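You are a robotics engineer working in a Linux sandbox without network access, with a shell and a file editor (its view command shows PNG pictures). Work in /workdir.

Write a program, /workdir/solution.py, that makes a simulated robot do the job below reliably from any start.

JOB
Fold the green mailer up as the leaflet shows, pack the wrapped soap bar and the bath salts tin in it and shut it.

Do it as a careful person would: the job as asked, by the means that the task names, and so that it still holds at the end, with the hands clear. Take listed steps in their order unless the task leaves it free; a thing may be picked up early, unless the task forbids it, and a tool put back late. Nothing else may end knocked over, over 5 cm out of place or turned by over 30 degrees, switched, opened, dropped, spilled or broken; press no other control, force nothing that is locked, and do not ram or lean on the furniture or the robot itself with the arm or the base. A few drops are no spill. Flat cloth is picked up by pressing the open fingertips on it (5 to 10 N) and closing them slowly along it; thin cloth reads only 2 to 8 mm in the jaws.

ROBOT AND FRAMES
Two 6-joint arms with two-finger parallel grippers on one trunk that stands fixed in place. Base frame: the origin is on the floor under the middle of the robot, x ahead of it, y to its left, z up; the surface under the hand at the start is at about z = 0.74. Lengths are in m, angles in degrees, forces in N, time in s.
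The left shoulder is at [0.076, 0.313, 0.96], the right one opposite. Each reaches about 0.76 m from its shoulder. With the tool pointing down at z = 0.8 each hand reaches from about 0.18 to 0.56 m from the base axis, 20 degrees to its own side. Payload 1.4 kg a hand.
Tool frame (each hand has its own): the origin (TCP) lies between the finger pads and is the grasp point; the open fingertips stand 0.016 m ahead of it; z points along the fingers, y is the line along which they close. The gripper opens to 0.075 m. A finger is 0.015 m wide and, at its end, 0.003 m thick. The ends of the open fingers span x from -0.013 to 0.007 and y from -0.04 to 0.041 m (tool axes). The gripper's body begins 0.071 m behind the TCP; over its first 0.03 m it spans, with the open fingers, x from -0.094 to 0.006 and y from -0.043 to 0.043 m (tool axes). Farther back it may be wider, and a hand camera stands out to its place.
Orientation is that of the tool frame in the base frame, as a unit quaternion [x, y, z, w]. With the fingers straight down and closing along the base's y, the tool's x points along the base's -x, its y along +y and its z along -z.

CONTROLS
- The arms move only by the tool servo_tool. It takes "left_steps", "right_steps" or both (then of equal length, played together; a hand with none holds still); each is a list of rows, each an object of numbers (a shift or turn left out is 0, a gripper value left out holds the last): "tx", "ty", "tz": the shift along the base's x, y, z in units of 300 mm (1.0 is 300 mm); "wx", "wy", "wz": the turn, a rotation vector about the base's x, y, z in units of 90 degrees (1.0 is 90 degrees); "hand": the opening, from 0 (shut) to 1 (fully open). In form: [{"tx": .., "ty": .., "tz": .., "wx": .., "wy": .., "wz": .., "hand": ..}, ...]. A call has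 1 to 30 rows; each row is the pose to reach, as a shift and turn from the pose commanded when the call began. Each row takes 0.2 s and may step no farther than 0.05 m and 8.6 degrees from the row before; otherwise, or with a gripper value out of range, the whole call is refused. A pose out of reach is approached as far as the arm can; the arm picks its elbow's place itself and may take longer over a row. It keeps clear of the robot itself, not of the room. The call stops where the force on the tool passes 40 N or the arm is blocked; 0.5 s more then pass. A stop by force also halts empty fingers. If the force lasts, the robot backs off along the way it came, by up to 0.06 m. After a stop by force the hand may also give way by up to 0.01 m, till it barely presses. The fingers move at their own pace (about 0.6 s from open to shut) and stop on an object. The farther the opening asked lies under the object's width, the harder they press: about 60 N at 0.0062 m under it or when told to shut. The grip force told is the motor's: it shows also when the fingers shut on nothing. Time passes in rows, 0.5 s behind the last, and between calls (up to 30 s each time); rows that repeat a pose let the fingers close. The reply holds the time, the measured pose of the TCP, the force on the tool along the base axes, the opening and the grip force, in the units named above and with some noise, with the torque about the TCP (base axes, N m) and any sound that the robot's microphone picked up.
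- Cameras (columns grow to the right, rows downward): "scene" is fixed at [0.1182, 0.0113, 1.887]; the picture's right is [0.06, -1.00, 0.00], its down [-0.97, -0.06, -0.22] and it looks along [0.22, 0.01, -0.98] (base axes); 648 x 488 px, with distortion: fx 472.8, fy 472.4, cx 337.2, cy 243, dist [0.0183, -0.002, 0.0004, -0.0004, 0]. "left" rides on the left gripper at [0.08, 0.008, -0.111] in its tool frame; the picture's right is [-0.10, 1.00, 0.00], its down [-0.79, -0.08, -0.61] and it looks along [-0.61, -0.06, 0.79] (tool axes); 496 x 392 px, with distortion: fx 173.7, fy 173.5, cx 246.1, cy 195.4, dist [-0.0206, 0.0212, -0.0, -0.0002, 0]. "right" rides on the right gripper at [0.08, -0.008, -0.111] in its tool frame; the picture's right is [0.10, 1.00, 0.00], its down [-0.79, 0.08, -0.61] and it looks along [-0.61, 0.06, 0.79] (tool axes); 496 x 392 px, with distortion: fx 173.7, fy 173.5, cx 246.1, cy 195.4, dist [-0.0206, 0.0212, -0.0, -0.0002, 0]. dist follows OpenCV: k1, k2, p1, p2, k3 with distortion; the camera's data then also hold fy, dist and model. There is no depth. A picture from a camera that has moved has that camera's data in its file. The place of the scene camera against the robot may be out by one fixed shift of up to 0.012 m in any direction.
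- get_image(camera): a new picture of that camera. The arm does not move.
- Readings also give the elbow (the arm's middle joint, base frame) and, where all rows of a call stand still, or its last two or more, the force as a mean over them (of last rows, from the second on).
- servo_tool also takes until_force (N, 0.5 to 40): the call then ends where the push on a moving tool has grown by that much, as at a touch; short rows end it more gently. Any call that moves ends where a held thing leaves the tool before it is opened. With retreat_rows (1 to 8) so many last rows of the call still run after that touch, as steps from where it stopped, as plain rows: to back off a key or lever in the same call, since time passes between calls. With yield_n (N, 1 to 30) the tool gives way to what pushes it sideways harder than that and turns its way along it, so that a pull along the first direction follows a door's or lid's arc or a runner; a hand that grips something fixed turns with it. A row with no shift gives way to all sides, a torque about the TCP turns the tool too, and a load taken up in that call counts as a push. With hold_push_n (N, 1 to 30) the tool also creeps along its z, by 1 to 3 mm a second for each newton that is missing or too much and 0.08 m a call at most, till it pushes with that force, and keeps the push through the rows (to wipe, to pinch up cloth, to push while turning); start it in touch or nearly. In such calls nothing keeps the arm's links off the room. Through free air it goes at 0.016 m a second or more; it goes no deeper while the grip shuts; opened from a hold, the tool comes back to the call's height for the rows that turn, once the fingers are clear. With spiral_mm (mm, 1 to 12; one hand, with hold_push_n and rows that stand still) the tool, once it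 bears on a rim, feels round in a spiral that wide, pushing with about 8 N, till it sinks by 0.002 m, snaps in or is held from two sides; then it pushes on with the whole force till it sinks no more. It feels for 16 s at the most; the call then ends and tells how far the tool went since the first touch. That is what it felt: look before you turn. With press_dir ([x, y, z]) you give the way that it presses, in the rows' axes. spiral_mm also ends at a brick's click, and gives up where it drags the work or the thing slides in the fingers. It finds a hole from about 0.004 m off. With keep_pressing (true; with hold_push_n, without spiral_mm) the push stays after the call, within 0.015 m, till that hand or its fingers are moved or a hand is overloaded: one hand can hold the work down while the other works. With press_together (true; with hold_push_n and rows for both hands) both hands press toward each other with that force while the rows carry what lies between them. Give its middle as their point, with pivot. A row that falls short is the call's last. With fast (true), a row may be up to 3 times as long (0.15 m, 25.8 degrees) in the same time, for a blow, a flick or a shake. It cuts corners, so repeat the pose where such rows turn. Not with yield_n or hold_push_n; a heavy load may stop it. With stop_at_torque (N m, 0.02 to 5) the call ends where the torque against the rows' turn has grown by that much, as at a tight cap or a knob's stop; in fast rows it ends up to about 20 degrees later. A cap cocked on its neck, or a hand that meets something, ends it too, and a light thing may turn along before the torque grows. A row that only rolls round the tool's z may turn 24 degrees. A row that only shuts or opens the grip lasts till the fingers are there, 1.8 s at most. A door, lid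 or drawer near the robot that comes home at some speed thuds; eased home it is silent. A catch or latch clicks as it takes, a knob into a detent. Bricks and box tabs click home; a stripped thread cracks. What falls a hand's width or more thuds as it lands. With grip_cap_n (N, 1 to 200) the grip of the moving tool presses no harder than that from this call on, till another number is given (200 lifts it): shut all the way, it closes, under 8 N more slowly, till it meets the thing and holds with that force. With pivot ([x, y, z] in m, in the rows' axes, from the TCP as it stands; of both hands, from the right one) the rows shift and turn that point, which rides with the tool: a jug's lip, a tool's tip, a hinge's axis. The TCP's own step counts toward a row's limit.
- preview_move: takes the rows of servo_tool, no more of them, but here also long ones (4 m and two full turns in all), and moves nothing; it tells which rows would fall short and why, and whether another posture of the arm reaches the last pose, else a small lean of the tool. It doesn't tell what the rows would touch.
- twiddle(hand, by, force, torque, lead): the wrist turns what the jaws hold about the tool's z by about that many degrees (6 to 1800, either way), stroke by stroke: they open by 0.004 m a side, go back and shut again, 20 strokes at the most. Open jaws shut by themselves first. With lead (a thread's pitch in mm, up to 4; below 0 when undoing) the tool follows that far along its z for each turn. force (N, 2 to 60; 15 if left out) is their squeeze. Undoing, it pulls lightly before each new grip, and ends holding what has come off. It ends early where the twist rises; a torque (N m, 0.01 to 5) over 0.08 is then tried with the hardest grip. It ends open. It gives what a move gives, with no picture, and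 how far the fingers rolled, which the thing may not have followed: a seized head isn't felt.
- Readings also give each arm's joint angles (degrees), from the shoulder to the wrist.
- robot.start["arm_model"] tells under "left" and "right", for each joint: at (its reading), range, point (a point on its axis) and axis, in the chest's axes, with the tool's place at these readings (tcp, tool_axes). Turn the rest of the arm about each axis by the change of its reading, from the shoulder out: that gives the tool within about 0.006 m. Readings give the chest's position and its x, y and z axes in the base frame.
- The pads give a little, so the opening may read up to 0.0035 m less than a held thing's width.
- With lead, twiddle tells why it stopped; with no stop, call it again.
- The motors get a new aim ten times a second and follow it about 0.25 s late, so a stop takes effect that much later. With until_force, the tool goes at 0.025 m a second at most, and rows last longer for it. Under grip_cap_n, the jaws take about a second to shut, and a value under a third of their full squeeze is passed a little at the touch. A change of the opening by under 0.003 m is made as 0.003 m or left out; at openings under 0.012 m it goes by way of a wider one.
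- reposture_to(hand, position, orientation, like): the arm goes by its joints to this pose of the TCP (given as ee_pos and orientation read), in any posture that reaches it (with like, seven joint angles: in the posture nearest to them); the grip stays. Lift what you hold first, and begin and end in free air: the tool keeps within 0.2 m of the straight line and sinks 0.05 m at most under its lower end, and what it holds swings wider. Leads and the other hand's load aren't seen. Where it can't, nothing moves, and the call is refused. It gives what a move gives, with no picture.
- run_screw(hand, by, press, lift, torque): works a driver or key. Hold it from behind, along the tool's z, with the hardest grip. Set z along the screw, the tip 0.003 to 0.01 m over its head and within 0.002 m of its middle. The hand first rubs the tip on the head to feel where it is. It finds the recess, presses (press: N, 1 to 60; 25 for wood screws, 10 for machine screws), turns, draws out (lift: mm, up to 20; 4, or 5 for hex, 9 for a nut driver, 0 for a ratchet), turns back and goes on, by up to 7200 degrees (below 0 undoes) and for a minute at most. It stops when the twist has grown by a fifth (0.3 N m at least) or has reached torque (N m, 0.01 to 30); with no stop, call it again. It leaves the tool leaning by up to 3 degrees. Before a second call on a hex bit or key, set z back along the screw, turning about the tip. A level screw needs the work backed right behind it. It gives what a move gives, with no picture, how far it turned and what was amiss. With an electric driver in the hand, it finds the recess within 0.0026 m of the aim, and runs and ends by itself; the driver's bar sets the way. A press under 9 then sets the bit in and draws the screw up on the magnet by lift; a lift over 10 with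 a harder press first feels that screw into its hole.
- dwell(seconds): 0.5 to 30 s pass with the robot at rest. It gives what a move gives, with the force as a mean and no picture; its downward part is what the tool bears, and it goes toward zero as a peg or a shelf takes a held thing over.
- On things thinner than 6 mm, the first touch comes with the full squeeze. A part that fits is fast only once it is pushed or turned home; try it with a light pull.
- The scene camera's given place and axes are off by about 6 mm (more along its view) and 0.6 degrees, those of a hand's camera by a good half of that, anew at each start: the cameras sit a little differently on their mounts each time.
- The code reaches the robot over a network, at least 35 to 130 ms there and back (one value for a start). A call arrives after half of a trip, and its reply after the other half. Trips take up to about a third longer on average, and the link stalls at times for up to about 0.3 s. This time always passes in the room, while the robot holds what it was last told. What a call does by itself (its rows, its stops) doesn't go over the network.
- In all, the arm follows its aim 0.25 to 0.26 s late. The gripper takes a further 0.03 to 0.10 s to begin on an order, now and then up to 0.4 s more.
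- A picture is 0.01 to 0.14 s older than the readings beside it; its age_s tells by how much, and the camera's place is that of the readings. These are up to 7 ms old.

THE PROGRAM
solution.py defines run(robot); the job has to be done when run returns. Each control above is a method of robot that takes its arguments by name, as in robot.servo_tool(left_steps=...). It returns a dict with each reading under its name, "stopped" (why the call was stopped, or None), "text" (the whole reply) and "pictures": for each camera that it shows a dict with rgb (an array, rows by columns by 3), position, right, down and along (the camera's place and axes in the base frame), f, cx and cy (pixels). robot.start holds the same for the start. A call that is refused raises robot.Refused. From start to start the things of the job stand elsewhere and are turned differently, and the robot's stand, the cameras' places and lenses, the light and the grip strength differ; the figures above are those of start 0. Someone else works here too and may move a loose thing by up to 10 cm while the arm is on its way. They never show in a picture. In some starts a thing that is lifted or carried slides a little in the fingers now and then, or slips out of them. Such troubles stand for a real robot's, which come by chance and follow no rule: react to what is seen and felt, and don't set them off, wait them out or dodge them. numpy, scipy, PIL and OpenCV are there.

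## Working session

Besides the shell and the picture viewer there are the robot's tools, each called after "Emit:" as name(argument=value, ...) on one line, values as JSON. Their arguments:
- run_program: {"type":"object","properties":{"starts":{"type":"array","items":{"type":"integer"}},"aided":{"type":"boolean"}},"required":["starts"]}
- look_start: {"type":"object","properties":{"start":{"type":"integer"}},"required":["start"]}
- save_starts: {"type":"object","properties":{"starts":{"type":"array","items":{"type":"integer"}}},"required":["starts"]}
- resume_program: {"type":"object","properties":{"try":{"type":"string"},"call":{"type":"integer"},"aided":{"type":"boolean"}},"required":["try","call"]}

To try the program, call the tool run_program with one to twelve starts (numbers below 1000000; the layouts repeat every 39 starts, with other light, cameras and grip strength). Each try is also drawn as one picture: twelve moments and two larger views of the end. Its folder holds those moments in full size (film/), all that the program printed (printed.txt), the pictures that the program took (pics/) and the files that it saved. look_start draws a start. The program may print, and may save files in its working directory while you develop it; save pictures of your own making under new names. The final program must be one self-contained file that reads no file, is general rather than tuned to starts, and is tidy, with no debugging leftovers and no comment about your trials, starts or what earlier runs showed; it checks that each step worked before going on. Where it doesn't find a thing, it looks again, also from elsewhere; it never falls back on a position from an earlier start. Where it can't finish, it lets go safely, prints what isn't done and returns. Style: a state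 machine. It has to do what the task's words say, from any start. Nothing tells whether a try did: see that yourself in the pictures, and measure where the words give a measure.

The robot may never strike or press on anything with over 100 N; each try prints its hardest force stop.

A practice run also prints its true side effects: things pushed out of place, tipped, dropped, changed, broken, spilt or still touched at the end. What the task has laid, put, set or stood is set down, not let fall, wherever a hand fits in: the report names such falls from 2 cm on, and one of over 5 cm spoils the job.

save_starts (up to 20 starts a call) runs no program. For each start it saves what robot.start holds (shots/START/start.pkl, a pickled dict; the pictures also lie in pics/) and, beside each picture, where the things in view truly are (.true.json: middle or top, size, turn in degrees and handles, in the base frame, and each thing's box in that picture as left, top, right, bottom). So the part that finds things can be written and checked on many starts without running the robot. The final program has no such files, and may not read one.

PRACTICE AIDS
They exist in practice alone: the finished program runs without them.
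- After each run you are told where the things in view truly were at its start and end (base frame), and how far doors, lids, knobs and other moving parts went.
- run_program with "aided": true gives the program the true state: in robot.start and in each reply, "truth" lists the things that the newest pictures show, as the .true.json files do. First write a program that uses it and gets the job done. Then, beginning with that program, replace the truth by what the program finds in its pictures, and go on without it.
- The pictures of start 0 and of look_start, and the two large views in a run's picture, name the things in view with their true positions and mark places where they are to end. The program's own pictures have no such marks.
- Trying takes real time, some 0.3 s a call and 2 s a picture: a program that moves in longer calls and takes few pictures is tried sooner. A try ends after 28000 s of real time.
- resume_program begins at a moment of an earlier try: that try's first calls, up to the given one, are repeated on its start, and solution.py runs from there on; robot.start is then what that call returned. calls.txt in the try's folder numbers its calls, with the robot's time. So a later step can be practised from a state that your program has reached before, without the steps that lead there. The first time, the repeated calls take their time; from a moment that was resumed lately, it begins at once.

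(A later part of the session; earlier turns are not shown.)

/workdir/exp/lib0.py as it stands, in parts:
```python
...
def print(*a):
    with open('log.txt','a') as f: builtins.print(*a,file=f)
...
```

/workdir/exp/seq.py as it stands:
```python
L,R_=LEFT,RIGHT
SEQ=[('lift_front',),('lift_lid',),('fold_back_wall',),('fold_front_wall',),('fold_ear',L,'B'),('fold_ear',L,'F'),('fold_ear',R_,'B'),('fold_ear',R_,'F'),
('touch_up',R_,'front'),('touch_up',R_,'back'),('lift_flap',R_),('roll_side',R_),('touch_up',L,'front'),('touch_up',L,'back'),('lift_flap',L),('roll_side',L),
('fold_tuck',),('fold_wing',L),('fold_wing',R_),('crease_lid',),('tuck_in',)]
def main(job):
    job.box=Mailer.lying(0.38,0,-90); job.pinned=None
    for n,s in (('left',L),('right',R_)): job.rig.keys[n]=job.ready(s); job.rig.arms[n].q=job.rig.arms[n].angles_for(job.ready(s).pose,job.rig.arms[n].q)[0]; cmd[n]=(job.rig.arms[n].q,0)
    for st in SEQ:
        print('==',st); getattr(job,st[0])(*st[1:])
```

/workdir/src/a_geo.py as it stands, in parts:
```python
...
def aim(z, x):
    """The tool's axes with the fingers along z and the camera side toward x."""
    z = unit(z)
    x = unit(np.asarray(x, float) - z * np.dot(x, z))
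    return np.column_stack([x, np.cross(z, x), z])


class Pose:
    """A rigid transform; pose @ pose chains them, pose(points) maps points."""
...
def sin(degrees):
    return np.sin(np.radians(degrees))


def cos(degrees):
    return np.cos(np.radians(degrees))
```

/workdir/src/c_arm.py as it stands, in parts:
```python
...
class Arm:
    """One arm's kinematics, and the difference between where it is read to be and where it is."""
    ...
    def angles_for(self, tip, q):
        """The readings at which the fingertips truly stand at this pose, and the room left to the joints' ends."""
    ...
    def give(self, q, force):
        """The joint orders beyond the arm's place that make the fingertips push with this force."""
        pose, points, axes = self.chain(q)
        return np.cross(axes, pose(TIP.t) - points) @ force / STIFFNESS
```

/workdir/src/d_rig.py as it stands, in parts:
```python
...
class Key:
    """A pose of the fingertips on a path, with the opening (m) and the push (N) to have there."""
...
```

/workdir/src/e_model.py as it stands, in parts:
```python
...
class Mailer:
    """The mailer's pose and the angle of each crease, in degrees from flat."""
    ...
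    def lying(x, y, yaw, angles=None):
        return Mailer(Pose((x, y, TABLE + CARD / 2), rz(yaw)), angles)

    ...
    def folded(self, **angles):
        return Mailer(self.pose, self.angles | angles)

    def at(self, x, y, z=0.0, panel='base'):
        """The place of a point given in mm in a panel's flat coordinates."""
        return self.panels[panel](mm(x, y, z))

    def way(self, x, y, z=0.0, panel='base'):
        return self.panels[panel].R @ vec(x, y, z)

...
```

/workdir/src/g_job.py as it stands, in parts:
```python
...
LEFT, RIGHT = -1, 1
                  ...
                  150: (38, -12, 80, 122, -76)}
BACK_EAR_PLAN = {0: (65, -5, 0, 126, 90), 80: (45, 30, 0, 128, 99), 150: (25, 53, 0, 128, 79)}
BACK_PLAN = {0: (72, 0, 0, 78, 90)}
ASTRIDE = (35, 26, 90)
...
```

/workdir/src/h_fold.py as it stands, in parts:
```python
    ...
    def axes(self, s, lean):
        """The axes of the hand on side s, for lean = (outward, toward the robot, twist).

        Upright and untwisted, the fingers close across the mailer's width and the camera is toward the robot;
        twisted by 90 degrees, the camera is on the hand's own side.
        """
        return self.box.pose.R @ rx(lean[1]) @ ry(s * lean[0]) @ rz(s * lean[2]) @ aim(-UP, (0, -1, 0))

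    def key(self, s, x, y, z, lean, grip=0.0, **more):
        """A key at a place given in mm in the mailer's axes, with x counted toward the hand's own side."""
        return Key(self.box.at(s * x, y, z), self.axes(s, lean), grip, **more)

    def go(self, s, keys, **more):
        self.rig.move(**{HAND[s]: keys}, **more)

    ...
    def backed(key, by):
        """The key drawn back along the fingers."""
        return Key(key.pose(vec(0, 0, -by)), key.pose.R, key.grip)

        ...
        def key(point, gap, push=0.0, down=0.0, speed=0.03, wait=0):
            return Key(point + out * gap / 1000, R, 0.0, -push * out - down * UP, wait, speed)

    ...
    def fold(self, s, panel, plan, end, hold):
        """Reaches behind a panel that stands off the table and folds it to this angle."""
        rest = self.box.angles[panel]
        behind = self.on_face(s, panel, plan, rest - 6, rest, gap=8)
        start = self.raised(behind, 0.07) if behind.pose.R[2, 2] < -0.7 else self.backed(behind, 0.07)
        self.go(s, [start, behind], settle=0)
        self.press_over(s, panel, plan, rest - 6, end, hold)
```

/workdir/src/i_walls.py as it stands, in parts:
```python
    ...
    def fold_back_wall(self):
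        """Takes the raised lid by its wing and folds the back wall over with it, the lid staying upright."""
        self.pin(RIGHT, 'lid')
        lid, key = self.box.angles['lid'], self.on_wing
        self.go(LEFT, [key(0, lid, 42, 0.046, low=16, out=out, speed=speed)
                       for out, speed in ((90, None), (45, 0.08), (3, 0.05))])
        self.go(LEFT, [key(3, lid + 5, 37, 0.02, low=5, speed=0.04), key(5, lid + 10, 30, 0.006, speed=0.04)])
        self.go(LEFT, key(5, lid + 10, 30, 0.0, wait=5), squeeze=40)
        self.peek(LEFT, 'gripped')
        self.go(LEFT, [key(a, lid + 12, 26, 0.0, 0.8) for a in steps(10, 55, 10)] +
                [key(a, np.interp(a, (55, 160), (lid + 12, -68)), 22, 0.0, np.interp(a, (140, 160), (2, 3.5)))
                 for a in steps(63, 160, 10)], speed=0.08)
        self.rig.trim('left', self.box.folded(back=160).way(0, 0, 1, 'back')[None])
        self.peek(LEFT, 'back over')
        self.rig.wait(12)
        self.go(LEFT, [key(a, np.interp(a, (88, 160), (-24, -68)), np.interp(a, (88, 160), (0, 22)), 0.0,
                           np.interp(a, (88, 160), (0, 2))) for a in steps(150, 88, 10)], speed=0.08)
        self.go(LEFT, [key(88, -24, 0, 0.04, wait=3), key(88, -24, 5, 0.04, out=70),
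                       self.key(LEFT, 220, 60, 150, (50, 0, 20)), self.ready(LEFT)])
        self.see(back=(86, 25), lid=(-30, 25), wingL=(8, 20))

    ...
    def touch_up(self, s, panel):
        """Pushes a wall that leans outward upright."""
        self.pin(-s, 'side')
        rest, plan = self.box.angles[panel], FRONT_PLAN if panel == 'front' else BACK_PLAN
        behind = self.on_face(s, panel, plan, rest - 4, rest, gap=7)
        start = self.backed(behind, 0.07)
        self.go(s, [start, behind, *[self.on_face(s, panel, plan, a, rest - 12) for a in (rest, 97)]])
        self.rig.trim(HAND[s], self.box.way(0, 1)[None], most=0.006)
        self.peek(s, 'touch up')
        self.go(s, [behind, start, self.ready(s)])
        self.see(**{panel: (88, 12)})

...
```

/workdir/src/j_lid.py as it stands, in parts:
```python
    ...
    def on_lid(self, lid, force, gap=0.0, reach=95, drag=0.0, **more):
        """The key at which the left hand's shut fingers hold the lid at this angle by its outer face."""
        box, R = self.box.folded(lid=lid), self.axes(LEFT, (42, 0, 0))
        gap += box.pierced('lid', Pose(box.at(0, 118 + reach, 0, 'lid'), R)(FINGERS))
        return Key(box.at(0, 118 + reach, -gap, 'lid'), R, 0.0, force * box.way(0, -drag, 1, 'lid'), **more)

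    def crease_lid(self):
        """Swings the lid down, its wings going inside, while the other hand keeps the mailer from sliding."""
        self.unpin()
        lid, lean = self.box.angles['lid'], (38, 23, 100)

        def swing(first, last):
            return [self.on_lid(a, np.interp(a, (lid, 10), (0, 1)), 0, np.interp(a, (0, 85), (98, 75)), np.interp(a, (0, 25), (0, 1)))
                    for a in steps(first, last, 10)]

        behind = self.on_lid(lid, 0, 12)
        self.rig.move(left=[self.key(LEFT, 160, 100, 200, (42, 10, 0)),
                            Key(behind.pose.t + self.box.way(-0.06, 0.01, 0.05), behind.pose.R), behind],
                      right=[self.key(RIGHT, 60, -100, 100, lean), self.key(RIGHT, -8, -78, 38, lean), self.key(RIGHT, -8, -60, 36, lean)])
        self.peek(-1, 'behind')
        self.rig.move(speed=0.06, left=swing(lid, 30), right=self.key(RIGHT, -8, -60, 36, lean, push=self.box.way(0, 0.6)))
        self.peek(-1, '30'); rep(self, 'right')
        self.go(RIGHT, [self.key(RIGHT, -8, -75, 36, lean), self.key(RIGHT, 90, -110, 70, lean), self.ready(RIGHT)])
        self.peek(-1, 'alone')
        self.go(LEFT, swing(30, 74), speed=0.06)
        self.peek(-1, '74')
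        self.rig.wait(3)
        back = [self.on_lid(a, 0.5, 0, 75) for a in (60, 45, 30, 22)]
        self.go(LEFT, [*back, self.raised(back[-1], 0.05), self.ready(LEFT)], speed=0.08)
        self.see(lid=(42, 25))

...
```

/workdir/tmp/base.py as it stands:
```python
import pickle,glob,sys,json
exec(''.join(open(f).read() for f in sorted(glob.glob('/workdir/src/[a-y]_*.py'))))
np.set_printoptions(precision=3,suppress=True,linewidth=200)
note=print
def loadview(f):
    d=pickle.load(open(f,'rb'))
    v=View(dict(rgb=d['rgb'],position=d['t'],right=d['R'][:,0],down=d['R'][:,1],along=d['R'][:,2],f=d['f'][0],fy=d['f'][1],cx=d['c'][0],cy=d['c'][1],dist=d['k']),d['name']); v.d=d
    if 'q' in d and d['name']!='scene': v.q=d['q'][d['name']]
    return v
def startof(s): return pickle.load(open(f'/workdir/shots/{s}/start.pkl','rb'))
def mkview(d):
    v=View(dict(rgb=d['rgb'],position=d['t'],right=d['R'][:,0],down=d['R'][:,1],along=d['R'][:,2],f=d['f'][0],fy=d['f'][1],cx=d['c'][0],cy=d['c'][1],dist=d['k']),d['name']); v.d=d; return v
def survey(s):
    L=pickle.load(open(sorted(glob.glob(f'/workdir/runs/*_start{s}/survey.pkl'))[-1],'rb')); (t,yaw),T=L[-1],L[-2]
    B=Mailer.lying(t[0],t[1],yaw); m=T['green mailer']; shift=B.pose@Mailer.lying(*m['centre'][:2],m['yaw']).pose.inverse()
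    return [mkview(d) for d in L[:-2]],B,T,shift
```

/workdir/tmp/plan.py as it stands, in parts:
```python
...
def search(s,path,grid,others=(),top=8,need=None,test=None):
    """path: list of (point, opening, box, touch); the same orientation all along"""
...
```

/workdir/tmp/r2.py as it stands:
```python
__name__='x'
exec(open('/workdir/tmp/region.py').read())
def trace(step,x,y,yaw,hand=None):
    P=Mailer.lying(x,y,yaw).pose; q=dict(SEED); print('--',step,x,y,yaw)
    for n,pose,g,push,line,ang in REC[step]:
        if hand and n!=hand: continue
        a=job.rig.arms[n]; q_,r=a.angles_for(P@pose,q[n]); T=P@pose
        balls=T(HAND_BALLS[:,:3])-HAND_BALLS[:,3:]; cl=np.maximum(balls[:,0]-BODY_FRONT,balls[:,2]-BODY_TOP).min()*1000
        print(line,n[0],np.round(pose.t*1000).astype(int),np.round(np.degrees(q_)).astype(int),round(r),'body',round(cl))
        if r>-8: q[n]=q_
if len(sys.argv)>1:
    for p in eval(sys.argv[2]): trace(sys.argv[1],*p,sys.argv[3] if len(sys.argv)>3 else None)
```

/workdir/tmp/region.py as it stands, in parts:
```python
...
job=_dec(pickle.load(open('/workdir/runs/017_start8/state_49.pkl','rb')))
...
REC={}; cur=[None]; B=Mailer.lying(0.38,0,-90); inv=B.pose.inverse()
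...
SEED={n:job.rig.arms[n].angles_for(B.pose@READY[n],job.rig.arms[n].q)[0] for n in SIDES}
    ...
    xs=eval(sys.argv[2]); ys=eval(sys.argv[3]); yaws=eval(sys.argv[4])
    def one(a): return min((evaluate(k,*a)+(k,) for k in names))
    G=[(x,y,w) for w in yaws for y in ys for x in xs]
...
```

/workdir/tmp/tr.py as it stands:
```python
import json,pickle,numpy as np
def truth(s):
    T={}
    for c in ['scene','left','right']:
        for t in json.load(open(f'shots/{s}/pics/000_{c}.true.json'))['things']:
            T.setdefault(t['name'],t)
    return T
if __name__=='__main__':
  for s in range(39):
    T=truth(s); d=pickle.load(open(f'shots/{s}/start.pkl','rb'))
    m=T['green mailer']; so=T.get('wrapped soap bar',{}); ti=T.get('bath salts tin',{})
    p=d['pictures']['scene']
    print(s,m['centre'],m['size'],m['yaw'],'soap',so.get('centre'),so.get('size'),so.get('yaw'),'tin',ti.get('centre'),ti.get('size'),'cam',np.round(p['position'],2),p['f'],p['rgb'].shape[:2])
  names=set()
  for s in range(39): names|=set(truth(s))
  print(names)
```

View /workdir/tmp/top0.png

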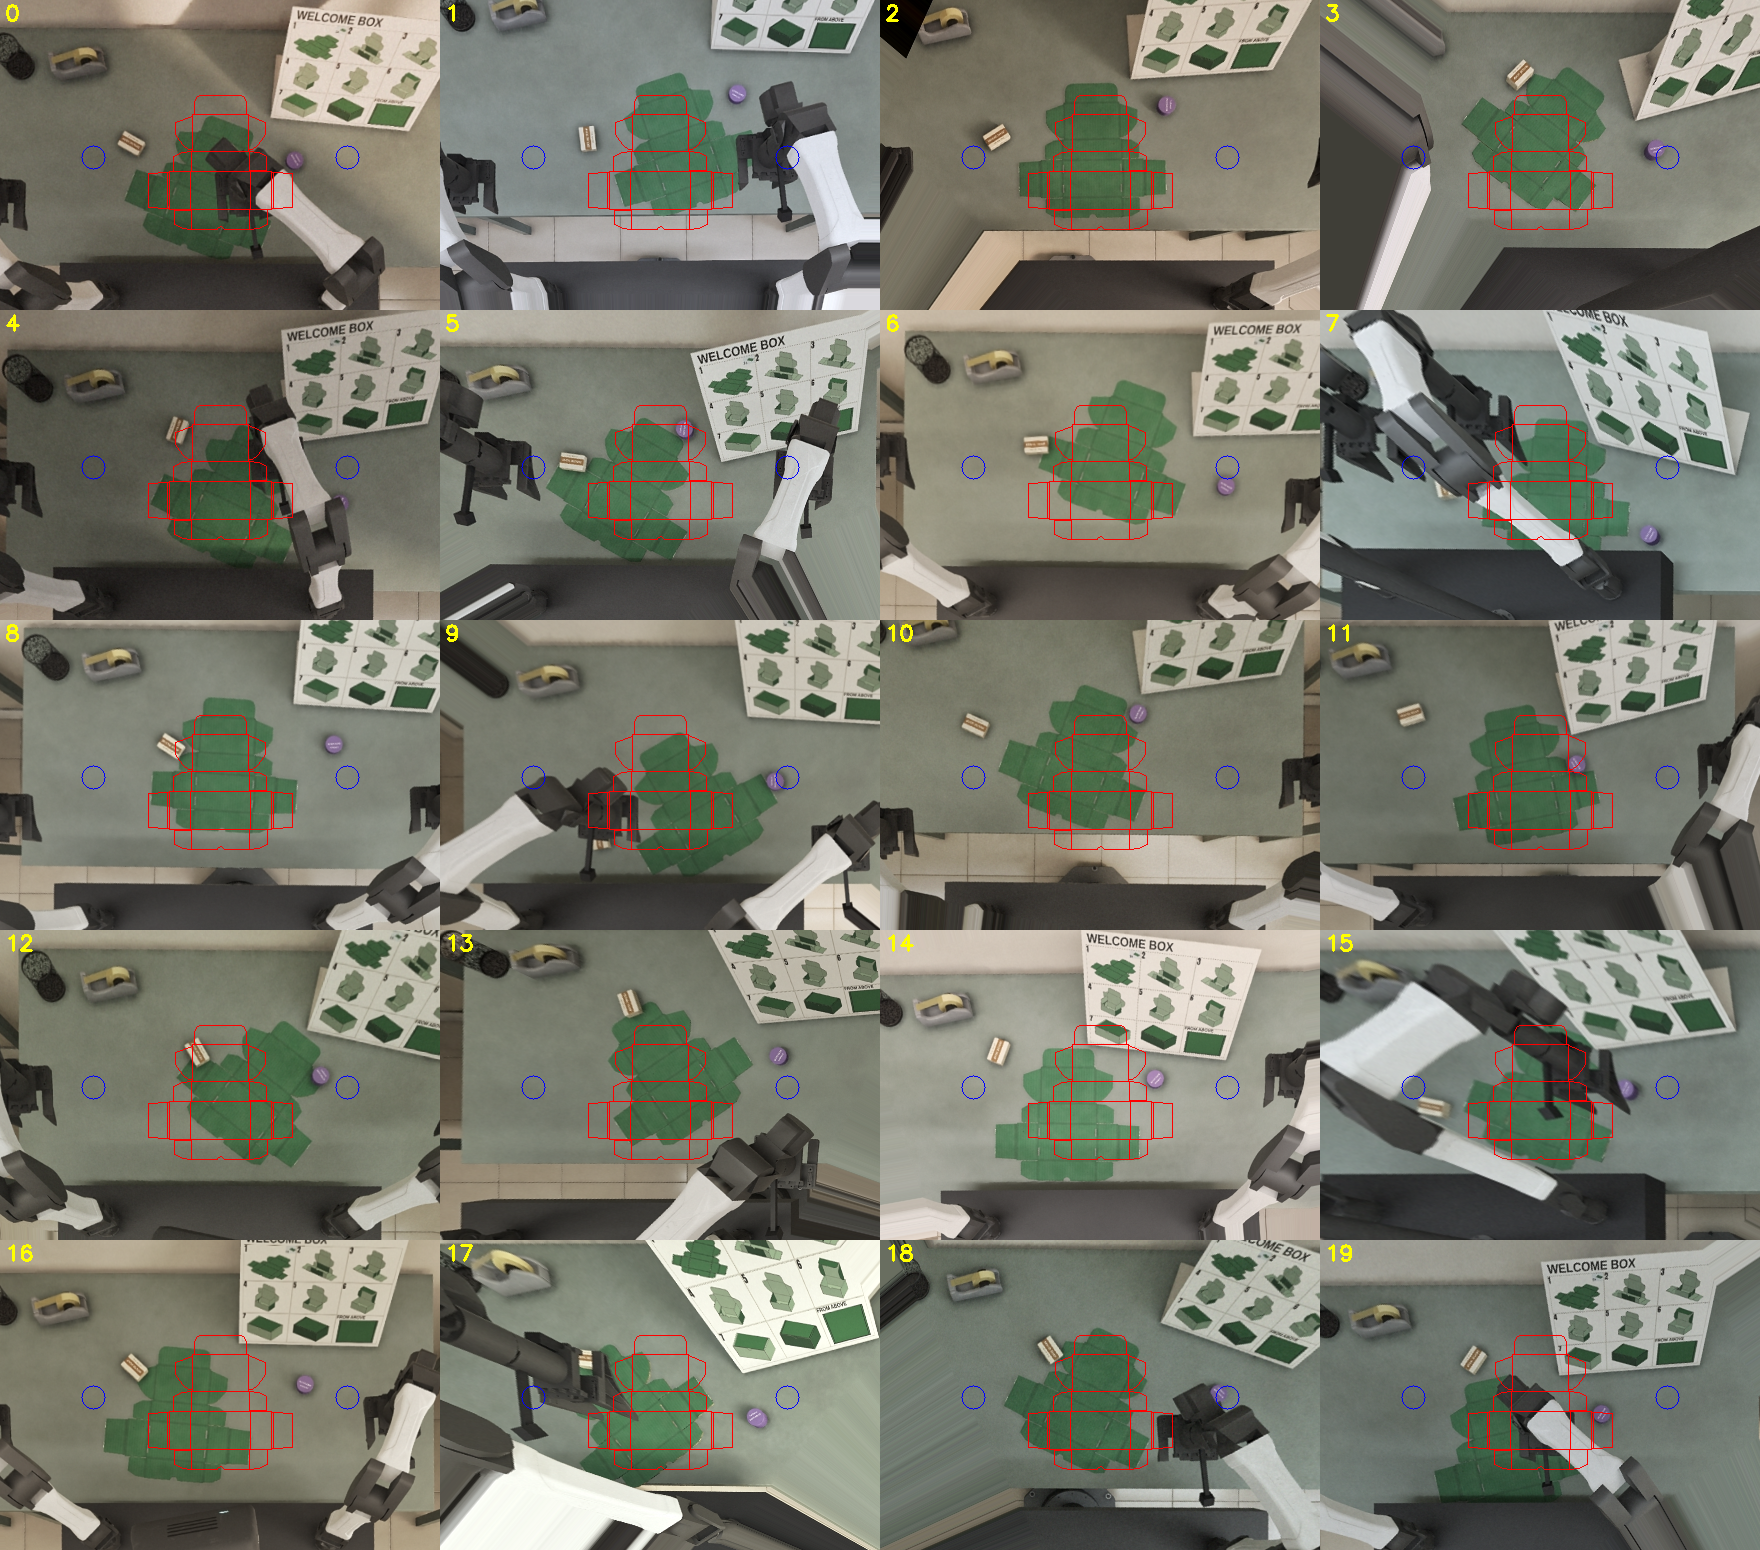

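```bash
cd /workdir && cat tmp/plan.py | cut -c1-260; python3 -c "
import sys; sys.path.insert(0,'tmp')
from tr import truth
T=truth(8)
for k,v in T.items():
    if 'mailer ' not in k: print(k,{a:b for a,b in v.items() if a!='name'})
"
```

```text
exec(open('/workdir/tmp/base.py').read())
import itertools
from scipy.spatial import cKDTree
START=startof(8)
ARMS={n:Arm(n,START) for n in SIDES}
HAND={-1:'left',1:'right'}
_cl={}
def cloud(opening=0.0):
    k=round(opening*1000)
    if k in _cl: return _cl[k]
    P=[]; g=k/2
    for z in np.r_[0:24:3,24:72:4]:
        x0=np.interp(z,[0,20,40,52,62,72],[-7,-26,-47,-64,-94,-94]); th=np.interp(z,[0,20,40,55,72],[2.5,8,15,24,24])
        for s in (-1,1):
            for x in np.linspace(x0,6,max(3,int((6-x0)/5))): P+=[(x,s*(g+th),-z)]+([(x,s*g,-z)] if k>4 else [])
            for y in np.linspace(0,th,max(2,int(th/5))): P+=[(x0,s*(g+y),-z),(6,s*(g+y),-z)]
    for z in (72,80,88,97):
        w=max(44,g+24) if z<81 else 44
        for x in np.linspace(-94,6,18): P+=[(x,w,-z),(x,-w,-z)]
        for y in np.linspace(-w,w,16): P+=[(-94,y,-z),(6,y,-z)]
    for x in np.linspace(-94,6,12):
        for y in np.linspace(-44,44,10): P+=[(x,y,-72)]
    for z in range(100,230,8):
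        r=30 if z<160 else 40
        for a in range(0,360,20): P.append((-44+r*cos(a),r*sin(a),-z))
    for z in (105,112,120):
        for y in (-20,-10,0,10,20): P.append((-94,y,-z))
    for x in range(-14,70,6): P.append((x,0,-133))
    for d in itertools.product((-1,0,1),repeat=3):
        if any(d): P.append(tuple(vec(82,0,-131)+17*unit(d)))
    _cl[k]=np.array(P)/1000; return _cl[k]
def polydist(P,Q):
    """distance of 2d points to polygon (0 inside)"""
    A=Q[:,:2]; B=np.roll(A,-1,0); d=B-A; w=P[:,None,:]-A[None]
    t=np.clip((w*d).sum(-1)/(d*d).sum(-1),0,1); dist=np.linalg.norm(w-t[...,None]*d,axis=-1).min(1)
    c=((A[:,1]>P[:,None,1])!=(B[:,1]>P[:,None,1]))&(w[...,0]<d[:,0]*w[...,1]/(d[:,1]+1e-15))
    return np.where(c.sum(1)%2==1,0,dist)
_GR={}
for _n in NAMES:
    Q=OUTLINE[_n]; lo=Q[:,:2].min(0)-0.06; hi=Q[:,:2].max(0)+0.06
    X,Y=np.meshgrid(np.arange(lo[0],hi[0],0.001),np.arange(lo[1],hi[1],0.001),indexing='ij')
    _GR[_n]=(lo,polydist(np.c_[X.ravel(),Y.ravel()],Q).reshape(X.shape))
def pdist(P,box,n):
    L=box.panels[n].inverse()(P); lo,G=_GR[n]; ij=np.clip(np.round((L[:,:2]-lo)*1000).astype(int),0,np.array(G.shape)-1)
    return np.hypot(G[ij[:,0],ij[:,1]],L[:,2])*1000-1
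def clear(pose,opening,box,touch=(),others=(),tipzone=-1):
    """dict of clearances in mm; panels in touch are only checked against the hand beyond the tip zone"""
    C=cloud(opening); P=pose(C); far=C[:,2]<-tipzone; out={}
    for n in NAMES:
        if n=='base' or (abs(box.panels[n].R[2,2]-1)<1e-4 and box.panels[n](OUTLINE[n][0])[2]<TABLE+0.002): continue
        D=pdist(P,box,n); out[n]=D.min() if n not in touch or D.min()<1.5 else D[C[:,2]<-0.022].min()+3
    out["table"]=(P[C[:,2]<-0.02,2].min()-TABLE-0.002)*1000
    for tree in others: out['hand']=tree.query(P[::3],distance_upper_bound=0.1)[0].min()*1000-12
    return out
def tree(pose,opening=0): return cKDTree(pose(cloud(opening)))
def lean(box,s,side=0,front=0,twist=0):
    return box.pose.R@rx(front)@ry(s*side)@rz(s*twist)@aim((0,0,-1),(0,-1,0))
_seed={}
def room(name,pose):
    arm=ARMS[name]; a=heading(pose(mm(-44,0,-200))-vec(0.06,arm.side*0.3,0))
    if name not in _seed: _seed[name]=arm.angles_for(Pose((0.33,arm.side*0.1,0.85),hand_axes(-arm.side*40)),arm.q)[0]
    q,r=arm.angles_for(pose,_seed[name])
    return min(r,(175-np.degrees(q[2]))*0.5),np.degrees(q)
def search(s,path,grid,others=(),top=8,need=None,test=None):
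    """path: list of (point, opening, box, touch); the same orientation all along"""
    res=[]
    for o in itertools.product(*grid):
        worst=(99,'')
        if test and not test(lean(path[0][2],s,*o)): continue
        for p,g,b,touch in path:
            c=clear(Pose(p,lean(b,s,*o)),g,b,touch,others); n=min(c,key=c.get); worst=min(worst,(c[n],n))
            if worst[0]<1: break
        if worst[0]<1: continue
        r=min(room(HAND[s],Pose(p+vec(dx,0,0),lean(b,s,*o)))[0] for p,g,b,touch in (path[0],path[len(path)//2],path[-1]) for dx in (-0.012,0.012))
        if r>2: res.append((min(worst[0],r*1.5,20)+0.02*(min(worst[0],40)+min(r,30)),o,round(worst[0],1),worst[1],round(r,1)))
    res.sort(reverse=True)
    for r in res[:top]: print('  ',r[1:])
    if not res: print('   none')
    return res
def draw(items,fn='/workdir/tmp/m.png',sc=1.1):
    """items: list of (box,[(pose,opening)])"""
    rows=[]
    for box,hands in items:
        ims=[]
        for ax,org in (((0,1),(230,300)),((0,2),(230,330)),((1,2),(230,330))):
            im=np.full((int(400*sc),int(460*sc),3),255,np.uint8)
            def uv(P):
                L=box.pose.inverse()(P)*1000; return np.round(np.c_[org[0]+L[:,ax[0]],org[1]-(100 if ax==(0,1) else 0)-L[:,ax[1]]]*sc).astype(np.int32)
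            for n in NAMES: cv2.polylines(im,[uv(box.panels[n](OUTLINE[n]))],True,(0,130,0),1,cv2.LINE_AA)
            for (pose,g),c in zip(hands,((0,0,200),(200,0,0),(0,160,220),(200,0,200))):
                for p in uv(pose(cloud(g))): cv2.circle(im,tuple(map(int,p)),1,c,-1)
            ims.append(im)
        rows.append(np.hstack(ims))
    cv2.imwrite(fn,np.vstack(rows))
B0=Mailer.lying(0.36,0,-90)
def ori(frames,a):
    F=np.array(frames,float); return [np.interp(a,F[:,0],F[:,k]) for k in (1,2,3)]
def check(s,fn,frames,angs,others=(),verbose=True):
    """fn(a)->(point,opening,box,touch)"""
    out=[]; 
    for a in angs:
        p,g,b,touch=fn(a); pose=Pose(p,lean(b,s,*ori(frames,a)))
        c=clear(pose,g,b,touch,others); n=min(c,key=c.get); r=min(room(HAND[s],Pose(p+vec(dx,0,0),pose.R))[0] for dx in (-0.01,0.01))
        out.append((a,round(c[n]),n,round(r)))
    if verbose: print(frames,' '.join(f'{a}:{c}{n}/{r}' for a,c,n,r in out))
    return out
def optimise(s,fn,frames,angs,others=(),iters=300,cap=14):
    rng=np.random.default_rng(0)
    def score(F):
        o=check(s,fn,F,angs,others,False); v=np.array([min(c,r*1.2,cap) for a,c,n,r in o]); A=np.array(F,float)
        return v.min()+0.5*v.mean()-0.01*np.abs(np.diff(A[:,1:],axis=0)).sum()
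    best=score(frames); F=np.array(frames)
    for i in range(iters):
        G=F.copy(); k=rng.integers(len(F)); d=rng.integers(-2,3,3)*5*(1+(i%5==0)); 
        if i%3==0: G[:,1:]+=d
        else: G[k,1:]+=d
        sc=score(G.tolist())
        if sc>best: best,F=sc,G
    check(s,fn,[tuple(f) for f in F.tolist()],angs,others); return F
def _cyl(a,b,r,n=12):
    u=unit(b-a); e=unit(np.cross(u,(0.3,0.5,0.8))); f=np.cross(u,e); L=np.linalg.norm(b-a)
    P=[a+u*t+r*(e*cos(k)+f*sin(k)) for t in np.linspace(0,L,max(2,int(L/0.015))) for k in range(0,360,360//n)]
    return P+[c+0.5*r*(e*cos(k)+f*sin(k)) for c in (a,b) for k in range(0,360,60)]
def armcloud(name,pose):
    r,q=room(name,pose); _,P,A=ARMS[name].chain(np.radians(q))
    fore=unit(P[2]-P[3]); n=np.cross(A[3],fore); n*=np.sign(n[2]); el=P[2]+0.06*n-0.06*fore
    return np.array(_cyl(P[4],P[4]-0.06*A[4],0.031)+_cyl(P[3]-0.036*A[3],P[3]+0.036*A[3],0.031)+_cyl(P[3],P[4],0.028)+_cyl(P[3],el,0.032)+_cyl(el,P[2],0.045)+_cyl(P[2]-0.05*A[2],P[2]+0.05*A[2],0.035)+_cyl(P[2],P[1],0.035)),r
def whole(s,pose,opening=0):
    A,r=armcloud(HAND[s],pose); return np.vstack([pose(cloud(opening)),A]),r
def full(s,pose,opening,box,touch=(),other=None):
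    """clearances incl. the arm; other = cKDTree of the other arm"""
    c=clear(pose,opening,box,touch); A,r=armcloud(HAND[s],pose)
    for n in c:
        if n!='table': c[n]=min(c[n],pdist(A,box,n).min())
    c['table']=min(c['table'],(A[:,2].min()-TABLE)*1000)
    if other is not None: c['arm']=min(99,other.query(np.vstack([pose(cloud(opening))[::2],A]),distance_upper_bound=0.12)[0].min()*1000)
    return c,r
def wtree(s,pose,opening=0): return cKDTree(whole(s,pose,opening)[0])
def short(c,r,lim=25): return f"r{r:.0f} "+','.join(f'{k}{v:.0f}' for k,v in sorted(c.items(),key=lambda kv:kv[1]) if v<lim or k=='arm')
def pushed(s,pose,force):
    """the commanded pose for a push"""
    arm=ARMS[HAND[s]]; q=np.radians(room(HAND[s],pose)[1]); return arm.tip_pose(q+arm.give(q,np.array(force,float)))
def finecloud(opening=0.0):
    P=[]; g=opening*500
    for z in np.arange(0,73,1.0):
        x0=np.interp(z,[0,20,40,52,62,72],[-7,-26,-47,-64,-94,-94]); th=np.interp(z,[0,20,40,55,72],[2.5,8,15,24,24])
        for s in (-1,1):
            P+=[(x,s*(g+th),-z) for x in np.linspace(x0,6,max(3,int((6-x0)/1.5)))]
            P+=[(x,s*(g+y),-z) for y in np.linspace(0,th,max(2,int(th/2))) for x in (x0,6)]
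    return np.array(P)/1000
FC=finecloud()
def contact(pose,box,panel,side=1,C=FC):
    """first contact of the hand coming from the panel's outer (side=1) face: flat x,y, and by how far it leads the tip's middle"""
    L=box.panels[panel].inverse()(pose(C)); ins=polydist(L[:,:2],OUTLINE[panel])==0
    if not ins.any(): return None
    L=L[ins]*1000; i=(side*L[:,2]).argmax(); t=box.panels[panel].inverse()(pose.t)*1000
    return np.round([L[i,0],L[i,1],side*(L[i,2]-t[2])]).astype(int).tolist()
green mailer {'centre': [0.437, -0.01, 0.741], 'size': [0.181, 0.112, 0.002], 'yaw': -93.0, 'tilt': 0, 'foot_top_z': [0.74, 0.742], 'box': [273, 210, 354, 276]}
wrapped soap bar {'centre': [0.572, 0.149, 0.749], 'size': [0.07, 0.046, 0.018], 'yaw': -123.0, 'tilt': 0, 'foot_top_z': [0.74, 0.758], 'box': [263, 160, 292, 190]}
bath salts tin {'centre': [0.582, -0.338, 0.749], 'size': [0.051, 0.051, 0.018], 'yaw': 94.0, 'tilt': 0, 'foot_top_z': [0.74, 0.758], 'box': [442, 226, 462, 246]}
```

```bash
cd /workdir && cat > tmp/reg2.py <<'EOF'
"""reg2.py regex places : per step the worst room over a neighbourhood (dx,dy,dyaw) of each place"""
__name__='x'
exec(open('/workdir/tmp/region.py').read())
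import re,multiprocessing as mp,linecache
SRC=''.join(open(f).read() for f in sorted(glob.glob('/workdir/src/[a-y]_*.py'))).split('\n')
names=[k for k in REC if re.search(sys.argv[1],k)]
D=eval(sys.argv[3]) if len(sys.argv)>3 else (0.02,0.025,6)
def ev(step,x,y,yaw):
    P=Mailer.lying(x,y,yaw).pose; q=dict(SEED); worst=(99,0,'')
    for n,pose,g,push,line,_ in REC[step]:
        a=job.rig.arms[n]; T=P@pose; q_,r=a.angles_for(T,q[n]); why='far'
        if r>-50:
            c=q_+a.give(q_,P.R@push); J=np.degrees(np.minimum(np.minimum(c,q_)-a.range[:,0],a.range[:,1]-np.maximum(c,q_))); st=(np.degrees(min(c[2],q_[2]))-10)/2.5
            r,why=min((r+0.01,'body'),(J.min(),f'j{J.argmin()+1}'),(st,'straight'))
        if r<worst[0]: worst=(r,line,n[0],why,tuple(np.round(pose.t*1000).astype(int).tolist()))
        if r<-5: break
        q[n]=q_
    return worst
def one(a):
    k,(x,y,w)=a; out=[(ev(k,x+i*D[0],y+j*D[1],w+l*D[2]),(i,j,l)) for i,j,l in itertools.product((-1,1),repeat=3)]
    c=ev(k,x,y,w); out.sort(); seen=set(); s=f'{k:20s} centre {c[0]:3.0f} |'
    for o,d in out:
        if o[0]<6 and (o[1],o[3]) not in seen and len(seen)<3: seen.add((o[1],o[3])); s+=f' {max(o[0],-9):.0f}{o[2]}:{o[3]} L{o[1]}{list(o[4])}{"".join("-+"[v>0] for v in d)}'
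    return s+(f' ok {out[0][0][0]:.0f}' if not seen else '')
for place in eval(sys.argv[2]):
    print('==',place)
    with mp.Pool(2) as p: print('\n'.join(p.map(one,[(k,place) for k in names])))
EOF
sed -i 's/^exec(.*.join(open(f).read() for f in sorted(glob.glob(.\/workdir\/src\/\[a-y\]_\*.py.))))$/&/' tmp/base.py
sed -i 's/^def one(a):$/def one(a):/' tmp/reg2.py
sed -i "s/^__name__='x'/_nm=__name__; __name__='x'/; s/^import re,multiprocessing as mp,linecache/__name__=_nm\nimport re,multiprocessing as mp,linecache/" tmp/reg2.py
time python3 tmp/reg2.py . "[(0.38,0.0,-86)]"; python3 -c "
exec(open('tmp/base.py').read())
a=Arm('left',startof(8)); print(np.degrees(a.range))"
```

```text
== (0.38, 0.0, -86)
lift_front           centre  19 | -9r:far L795[-14, 44, 40]+++ 6r:straight L795[-14, 44, 40]+-+
lift_lid             centre  22 | ok 9
fold_back_wall       centre -90 | -9l:far L883[-155, 184, 67]--- 4l:j4 L888[-93, -9, 81]--+ 4l:j3 L888[-93, -9, 81]-++
fold_front_wall      centre  19 | -5l:body L911[-40, -125, 16]--+
fold_ear -1 B        centre  23 | ok 7
fold_ear -1 F        centre  20 | ok 8
fold_ear 1 B         centre  15 | -9r:far L855[177, 81, 57]+-+ -8r:j4 L855[177, 81, 57]--+
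fold_ear 1 F         centre  20 | ok 8
touch_up 1 front     centre  22 | ok 16
touch_up 1 back      centre  16 | -9r:far L923[145, 76, 53]+-+ 1r:j4 L923[145, 76, 53]--+
lift_flap 1          centre  40 | ok 28
roll_side 1          centre  33 | ok 27
touch_up -1 front    centre  22 | ok 12
touch_up -1 back     centre  16 | ok 16
lift_flap -1         centre  41 | 4l:body L817[-228, -30, 13]--+
roll_side -1         centre  33 | 3l:body L957[-238, -11, 25]--+
fold_tuck            centre  12 | -6l:j4 L997[-58, 118, 179]++-
fold_wing -1         centre  13 | ok 10
fold_wing 1          centre  11 | ok 7
crease_lid           centre  13 | -9l:far L1059[-30, 146, 142]+-- 2r:body L1065[90, -110, 70]---
tuck_in              centre  28 | ok 19
[[-148.  173.]
 [ -88.  118.]
 [   2.  175.]
 [ -88.   88.]
 [   2.  178.]
 [-118.  118.]]
real	0m2.894s
user	0m4.104s
sys	0m0.206s
```

```bash
cd /workdir && python3 tmp/r2.py 'fold_ear 1 B' "[(0.40,-0.025,-80)]" right | head -12; python3 tmp/r2.py 'fold_back_wall' "[(0.35,0.03,-82)]" left; python3 tmp/r2.py 'fold_tuck' "[(0.40,0.025,-92)]" left
```

```text
-- fold_ear 1 B 0.4 -0.025 -80
785 r [ 50 -24  58] [ 30  30 103  31  87  20] 57 body 89
785 r [144 -30 107] [ 14  24 101  45  76  -2] 43 body 113
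785 r [190 -30 110] [  6  27  97  51  72 -14] 37 body 129
855 r [189  12  92] [  0  47  75  64  55 -18] 24 body 183
855 r [188  53  74] [ -4  75  35  89  39 -24] -1 body 232
855 r [177  81  57] [ -4  99   0 112  29 -30] -90 body 260
855 r [145  79  42] [ -1 100   0 105  28 -24] -90 body 254
855 r [124  79  33] [  1 101   0 100  27 -19] -90 body 249
842 r [127  59  35] [  1  78  45  74  29 -19] 14 body 226
842 r [125  44  39] [  2  60  75  48  32 -15] 30 body 199
842 r [115  30  42] [  4  46  97  24  37 -10] 35 body 170
-- fold_back_wall 0.35 0.03 -82
883 l [-175   99   91] [-2 35 95 47 55 -7] 41 body 141
883 l [-155  184   67] [ -4  63  54  65  44 -13] 23 body 235
883 l [-128  180   40] [-1 64 59 57 44 -9] 31 body 235
883 l [-110  177   22] [ 1 65 61 51 44 -6] 37 body 235
883 l [-104  177   17] [ 2 66 61 50 44 -5] 38 body 235
885 l [-95 171  32] [ 2 57 75 36 41 -6] 39 body 223
885 l [-92 165  43] [  2  53  83  29  35 -12] 33 body 217
886 l [-92 165  43] [  2  53  83  29  35 -12] 33 body 217
886 l [-92 165  43] [  2  53  83  29  35 -12] 33 body 217
888 l [-93 155  61] [  1  45  97  15  34 -15] 32 body 206
888 l [-93 138  83] [  3  33 114  -4  36 -16] 34 body 187
888 l [-93 117  99] [  4  23 131 -23  39 -17] 37 body 160
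888 l [-93  92 111] [  6  17 146 -44  43 -18] 29 body 103
888 l [-93  63 122] [  6  12 150 -42  40 -22] 25 body 96
888 l [-93  30 118] [  9   8 159 -50  42 -21] 16 body 90
888 l [-93   3  99] [ 11  14 167 -66  44 -20] 8 body 64
888 l [-93  -9  81] [ 12  24 171 -81  46 -20] 4 body 48
894 l [-94  21 106] [  5  12 151 -33  30 -28] 24 body 84
894 l [-94  58 117] [  2  23 125   7  20 -45] 18 body 153
894 l [-94  84 116] [  0  37 103  39  16 -63] 14 body 188
896 l [-94  84 116] [  0  37 103  39  16 -63] 14 body 188
896 l [-160   88  138] [-10  35  99  61  19 -80] 17 body 171
896 l [-183   77  143] [-12  29 103  55  26 -57] 24 body 133
896 l [-205   67  147] [-14  26 103  57  34 -40] 31 body 105
896 l [-214   42  142] [-12  19 110  52  46 -23] 36 body 80
896 l [-196  -12  118] [  1   3 127  39  67  -1] 48 body 85
896 l [-190  -30  110] [  7   1 131  38  74   6] 44 body 84
-- fold_tuck 0.4 0.025 -92
997 l [-173   11  147] [  3  20 101  45  57 -17] 43 body 130
997 l [-156   51  183] [  0  25  92  46  41 -28] 39 body 177
997 l [-139   92  220] [ -2  34  77  52  25 -41] 23 body 236
997 l [-79 116 186] [  5  44  71  44  20 -40] 18 body 279
997 l [-58 119 178] [  7  58  50  67  15 -57] 13 body 300
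997 l [-58 118 179] [  7  73  22  94  13 -73] -6 body 308
999 l [-58 118 179] [  7  73  22  94  13 -73] -6 body 308
999 l [-58 118 179] [  7  73  22  94  13 -73] -6 body 308
1001 l [-58 114 180] [  7  57  51  71  14 -72] 12 body 311
1001 l [-58 109 181] [  7  44  74  46  15 -71] 13 body 296
1001 l [-58 104 181] [  7  35  91  25  16 -72] 14 body 269
1001 l [-58  99 179] [  8  29 105   4  18 -73] 16 body 241
1001 l [-58  99 175] [  8  28 114 -13  19 -75] 17 body 225
1001 l [-58 112 158] [  8  33 120 -37  20 -80] 18 body 224
1001 l [-58 120 145] [  8  39 122 -54  20 -83] 18 body 224
1006 l [-58 115 156] [  8  34 119 -35  20 -79] 18 body 228
1006 l [-58 109 170] [  8  30 109  -7  18 -75] 16 body 240
1006 l [-58 107 174] [  8  31 104   2  18 -74] 16 body 246
1007 l [-58 107 174] [  8  31 104   2  18 -74] 16 body 246
1007 l [-101  101  185] [  2  30  99  25  15 -92] 13 body 243
1007 l [-133   62  186] [ -3  21 138 -55  16 -48] 14 body 155
1007 l [-143   46  172] [ -1  10 139 -29  29 -48] 27 body 126
1007 l [-153   30  159] [  1   4 137 -10  42 -41] 38 body 158
1007 l [-163   13  146] [  4   3 131   7  53 -32] 44 body 130
1007 l [-173   -3  132] [  5   7 123  22  63 -22] 52 body 105
1007 l [-183  -19  119] [  6  14 114  36  69 -12] 52 body 94
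1007 l [-190  -30  110] [  6  20 107  45  72  -6] 43 body 94
```

```bash
cd /workdir && python3 - <<'EOF'
import re
def sub(f,a,b,n=1):
    s=open(f).read(); assert s.count(a)>=1,(f,a); open(f,'w').write(s.replace(a,b) if n==0 else s.replace(a,b,n))
sub('src/g_job.py',"BACK_EAR_PLAN = {0: (65, -5, 0, 126, 90),","BACK_EAR_PLAN = {0: (60, 10, 0, 128, 90),")
sub('src/g_job.py',"BACK_PLAN = {0: (72, 0, 0, 78, 90)}","BACK_PLAN = {0: (72, 12, 0, 78, 90)}")
sub('src/h_fold.py',"else self.backed(behind, 0.07)","else self.backed(behind, 0.045)")
sub('src/i_walls.py',"start = self.backed(behind, 0.07)","start = self.backed(behind, 0.05)")
sub('src/i_walls.py',"""        self.go(LEFT, [key(0, lid, 42, 0.046, low=16, out=out, speed=speed)
                       for out, speed in ((90, None), (45, 0.08), (3, 0.05))])""","""        beside = key(0, lid, 42, 0.046, low=16, out=50, speed=0.08)
        self.go(LEFT, [Key(beside.pose.t + self.box.way(-0.01, -0.03, 0.045), beside.pose.R, 0.046), beside,
                       key(0, lid, 42, 0.046, low=16, out=3, speed=0.05)])""")
sub('src/j_lid.py',"self.axes(LEFT, (42, 0, 0))\n","self.axes(LEFT, (42, np.interp(lid, (-35, 0), (12, 0)), 0))\n")
sub('src/j_lid.py',"self.key(RIGHT, 90, -110, 70, lean)","self.key(RIGHT, 90, -90, 90, lean)")
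EOF
python3 tmp/reg2.py '^(?!lift_front|lift_lid|fold_back)' "[(0.385,-0.01,-86)]" "(0.018,0.025,5)"; python3 tmp/region.py 'lift_lid|fold_back' "[0.31,0.33,0.35,0.37,0.39,0.41]" "[-0.05,0,0.05,0.10,0.15]" "[-92,-84,-76,-68]"
```

```text
== (0.385, -0.01, -86)
fold_front_wall      centre  23 | 2l:body L912[-40, -125, 16]--+
fold_ear -1 B        centre  29 | ok 20
fold_ear -1 F        centre  23 | ok 8
fold_ear 1 B         centre  27 | ok 16
fold_ear 1 F         centre  20 | ok 13
touch_up 1 front     centre  22 | ok 15
touch_up 1 back      centre  15 | ok 10
lift_flap 1          centre  39 | ok 34
roll_side 1          centre  33 | ok 27
touch_up -1 front    centre  25 | ok 17
touch_up -1 back     centre  17 | ok 15
lift_flap -1         centre  40 | ok 14
roll_side -1         centre  33 | ok 16
fold_tuck            centre  12 | ok 8
fold_wing -1         centre  14 | ok 10
fold_wing 1          centre  10 | 5r:j4 L1028[155, 110, 93]+-+
crease_lid           centre  19 | 6l:straight L1060[-60, 157, 163]+--
tuck_in              centre  26 | ok 18
x: [0.31, 0.33, 0.35, 0.37, 0.39, 0.41]
yaw -92 y -0.05:  -6r795    8l884   -9l884   -9l884   -9l884   -9l817 
yaw -92 y  0.00:  -6r795    9l884   -9l884   -9l884   -9l884   -9l884 
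yaw -92 y  0.05:  -6r795   -3l897   -5l884   -9l884   -9l884   -9l884 
yaw -92 y  0.10:  -9l897   -9l884   -9l884   -9l884   -9l884   -9l884 
yaw -92 y  0.15:  -9l884   -9l884   -9l884   -9l884   -9l884   -9l884 
yaw -84 y -0.05:  -3r795    3l889    7l889   11l889   -9l884   -9l884 
yaw -84 y  0.00:  -5l889    2l889    7l889   11l884   -9l884   -9l884 
yaw -84 y  0.05:  -4l889    1l889    5l889    7l884   -9l884   -9l884 
yaw -84 y  0.10:  -3r795   -3l897   -5l897   -9l884   -9l884   -9r785 
yaw -84 y  0.15:  -9l897   -7l895   -9l884   -9l884   -9r785   -9r785 
yaw -76 y -0.05:  -9l889   -4l889    0l889    4l889    8l889    4r785 
yaw -76 y  0.00:  -9l889   -9l889   -5l889    1l889    6l889    0r785 
yaw -76 y  0.05:  -8l889   -9l889   -4l889    2l889    7r785   -9r785 
yaw -76 y  0.10:  -6l889   -6l889   -2l889    3l889   -9r785   -9r785 
yaw -76 y  0.15:  -5r795   -5l897   -9r785   -9r785   -9r785   -9r785 
yaw -68 y -0.05:  -9l889   -9l889   -2l889    1l889   -4r785   -9r785 
yaw -68 y  0.00:  -9l889   -9l889   -9l889   -7l889   -9r785   -9r785 
yaw -68 y  0.05:  -7l889   -9l889   -5l889   -9r785   -9r785   -9r785 
yaw -68 y  0.10:  -6r795   -9l889   -9r785   -9r785   -9r785   -9r785 
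yaw -68 y  0.15:  -9r785   -9r785   -9r785   -9r785   -9r785   -9r785 
```

```bash
cd /workdir && cat > tmp/bw.py <<'EOF'
_nm=__name__; __name__='x'
exec(open('/workdir/tmp/region.py').read())
def on(box,back,lid,wing,slant,Y=178):
    b=box.folded(back=back,lid=lid,wingL=wing)
    return Pose(b.at(-94,Y,0,'wingL'),aim(b.way(cos(slant),sin(slant),0,'wingL'),b.way(0,-1,0,'wingL')))
a=job.rig.arms['left']
def rm(T):
    q,r=a.angles_for(T,SEED['left'])
    if r<-50: return -9,'f'
    J=np.degrees(np.minimum(q-a.range[:,0],a.range[:,1]-q)); return min((r+0.01,'b'),(J.min(),str(J.argmin()+1)),((np.degrees(q[2])-10)/2.5,'s'))
xs=[0.31,0.33,0.35,0.37,0.39,0.41]
for name,args in (('start s18 w42',(0,18,42,-18)),('start s12 w42',(0,18,42,-12)),('start s18 w55',(0,18,55,-18)),('end w22',(160,-68,22,-18)),('end w10',(160,-68,10,-18)),('end w0',(160,-68,0,-18)),('end w0 l-60',(160,-60,0,-18)),('end w-10',(160,-68,-10,-18)),('rel w0',(88,-24,0,-18)),('rel w12',(88,-24,12,-18))):
    print(name)
    for y in (0,0.06,0.12):
        print('  y',y,' | '.join(' '.join('%3.0f%s'%rm(on(Mailer.lying(x,y,w),*args)) for x in xs) for w in (-90,-80,-70)))
EOF
python3 tmp/bw.py
```

```text
start s18 w42
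  y 0  21s  16s   9s  -9f  -9f  -9f |  30s  27s  24s  20s  14s   3s |  38s  35s  33s  30s  27s  23s
  y 0.06  21s  16s   8s  -9f  -9f  -9f |  29s  26s  22s  18s  12s  -9f |  37s  34s  31s  28s  25s  21s
  y 0.12  19s  13s  -9f  -9f  -9f  -9f |  27s  24s  20s  14s   5s  -9f |  34s  31s  28s  25s  22s  17s
start s12 w42
  y 0  27s  23s  19s  13s  -9f  -9f |  35s  32s  29s  25s  22s  17s |  42s  39s  37s  34s  31s  28s
  y 0.06  26s  23s  18s  12s  -9f  -9f |  34s  31s  28s  24s  20s  15s |  40s  38s  35s  33s  30s  27s
  y 0.12  24s  20s  15s   8s  -9f  -9f |  31s  28s  25s  21s  17s  11s |  38s  35s  33s  30s  27s  24s
start s18 w55
  y 0  22s  17s  11s  -9f  -9f  -9f |  30s  27s  23s  19s  14s  -9f |  37s  34s  32s  28s  25s  21s
  y 0.06  23s  19s  13s  -9f  -9f  -9f |  30s  27s  23s  19s  14s   1s |  37s  34s  31s  28s  25s  21s
  y 0.12  23s  18s  12s  -9f  -9f  -9f |  29s  26s  22s  18s  12s  -9f |  35s  32s  29s  26s  23s  18s
end w22
  y 0   43   83  133  183  223  273 | -144  -54   14   64  114  154 | -284 -194 -114  -54  -04   44
  y 0.06   43   93  133  183  233  265 |  -73  -33   23   63  113  163 |  -9f  -9f -184  -84  -14   44
  y 0.12  155  165  165  175  175  185 |  -13   23   63  103  143  193 | -284 -113  -63  -23   33   73
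end w10
  y 0  133  183  233  255  245  245 |   23   73  113  163  203  253 | -154  -64   14   64  114  154
  y 0.06  175  175  175  175  175  175 |   33   73  123  163  213  255 |  -93  -53   03   53   93  143
  y 0.12   16   66   96  136  165  155 |  155  165  165  165  175  175 |  -13   23   53   93  133  173
end w0
  y 0  195  195  185  185  185  175 |  103  153  193  243  255  255 |  -13   43   83  133  183  223
  y 0.06  165  165  165  165  165  165 |  163  185  185  185  185  185 |  -13   43   83  133  183  233
  y 0.12 -186 -156 -136 -116  -96  -86 |   06   56   96  126  166  165 |  143  165  165  175  175  175
end w0 l-60
  y 0  173  205  205  195  195  195 |   43   93  143  183  233  285 |  -94  -04   43   93  133  183
  y 0.06  155  155  155  155  155  155 |   83  133  173  195  195  195 |  -73  -23   33   73  123  173
  y 0.12 -256 -226 -196 -166 -146 -126 |  -46   16   66  116  146  155 |   73   93  123  153  185  195
end w-10
  y 0  165  165  165  165  165  165 |  205  195  195  195  185  185 |   73  113  163  213  263  265
  y 0.06  -86  -76  -76  -76  -66  -66 |  165  165  165  165  165  165 |  123  163  185  185  185  195
  y 0.12 -296 -286 -276 -256 -246 -246 | -186 -156 -136 -116  -96  -76 |   16   66  106  146  165  165
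rel w0
  y 0  145  145  145  145  145  145 |  155  155  155  155  155  155 |  205  205  205  205  195  195
  y 0.06  144  104   74   34  -24  -94 |  145  145  145  145  145  145 |  145  145  145  155  155  155
  y 0.12  -64  -94 -124 -174 -234  -9f |  114  104   84   64   44   14 |  165  155  155  145  145  145
rel w12
  y 0  225  215  215  215  215  215 |  265  265  265  265  265  255 |  243  283  333  335  335  325
  y 0.06  195  195  195  195  195  195 |  215  215  215  215  215  215 |  245  255  255  255  255  265
  y 0.12  215  215  205  205  184  154 |  195  195  195  195  195  195 |  195  205  205  205  205  215
```

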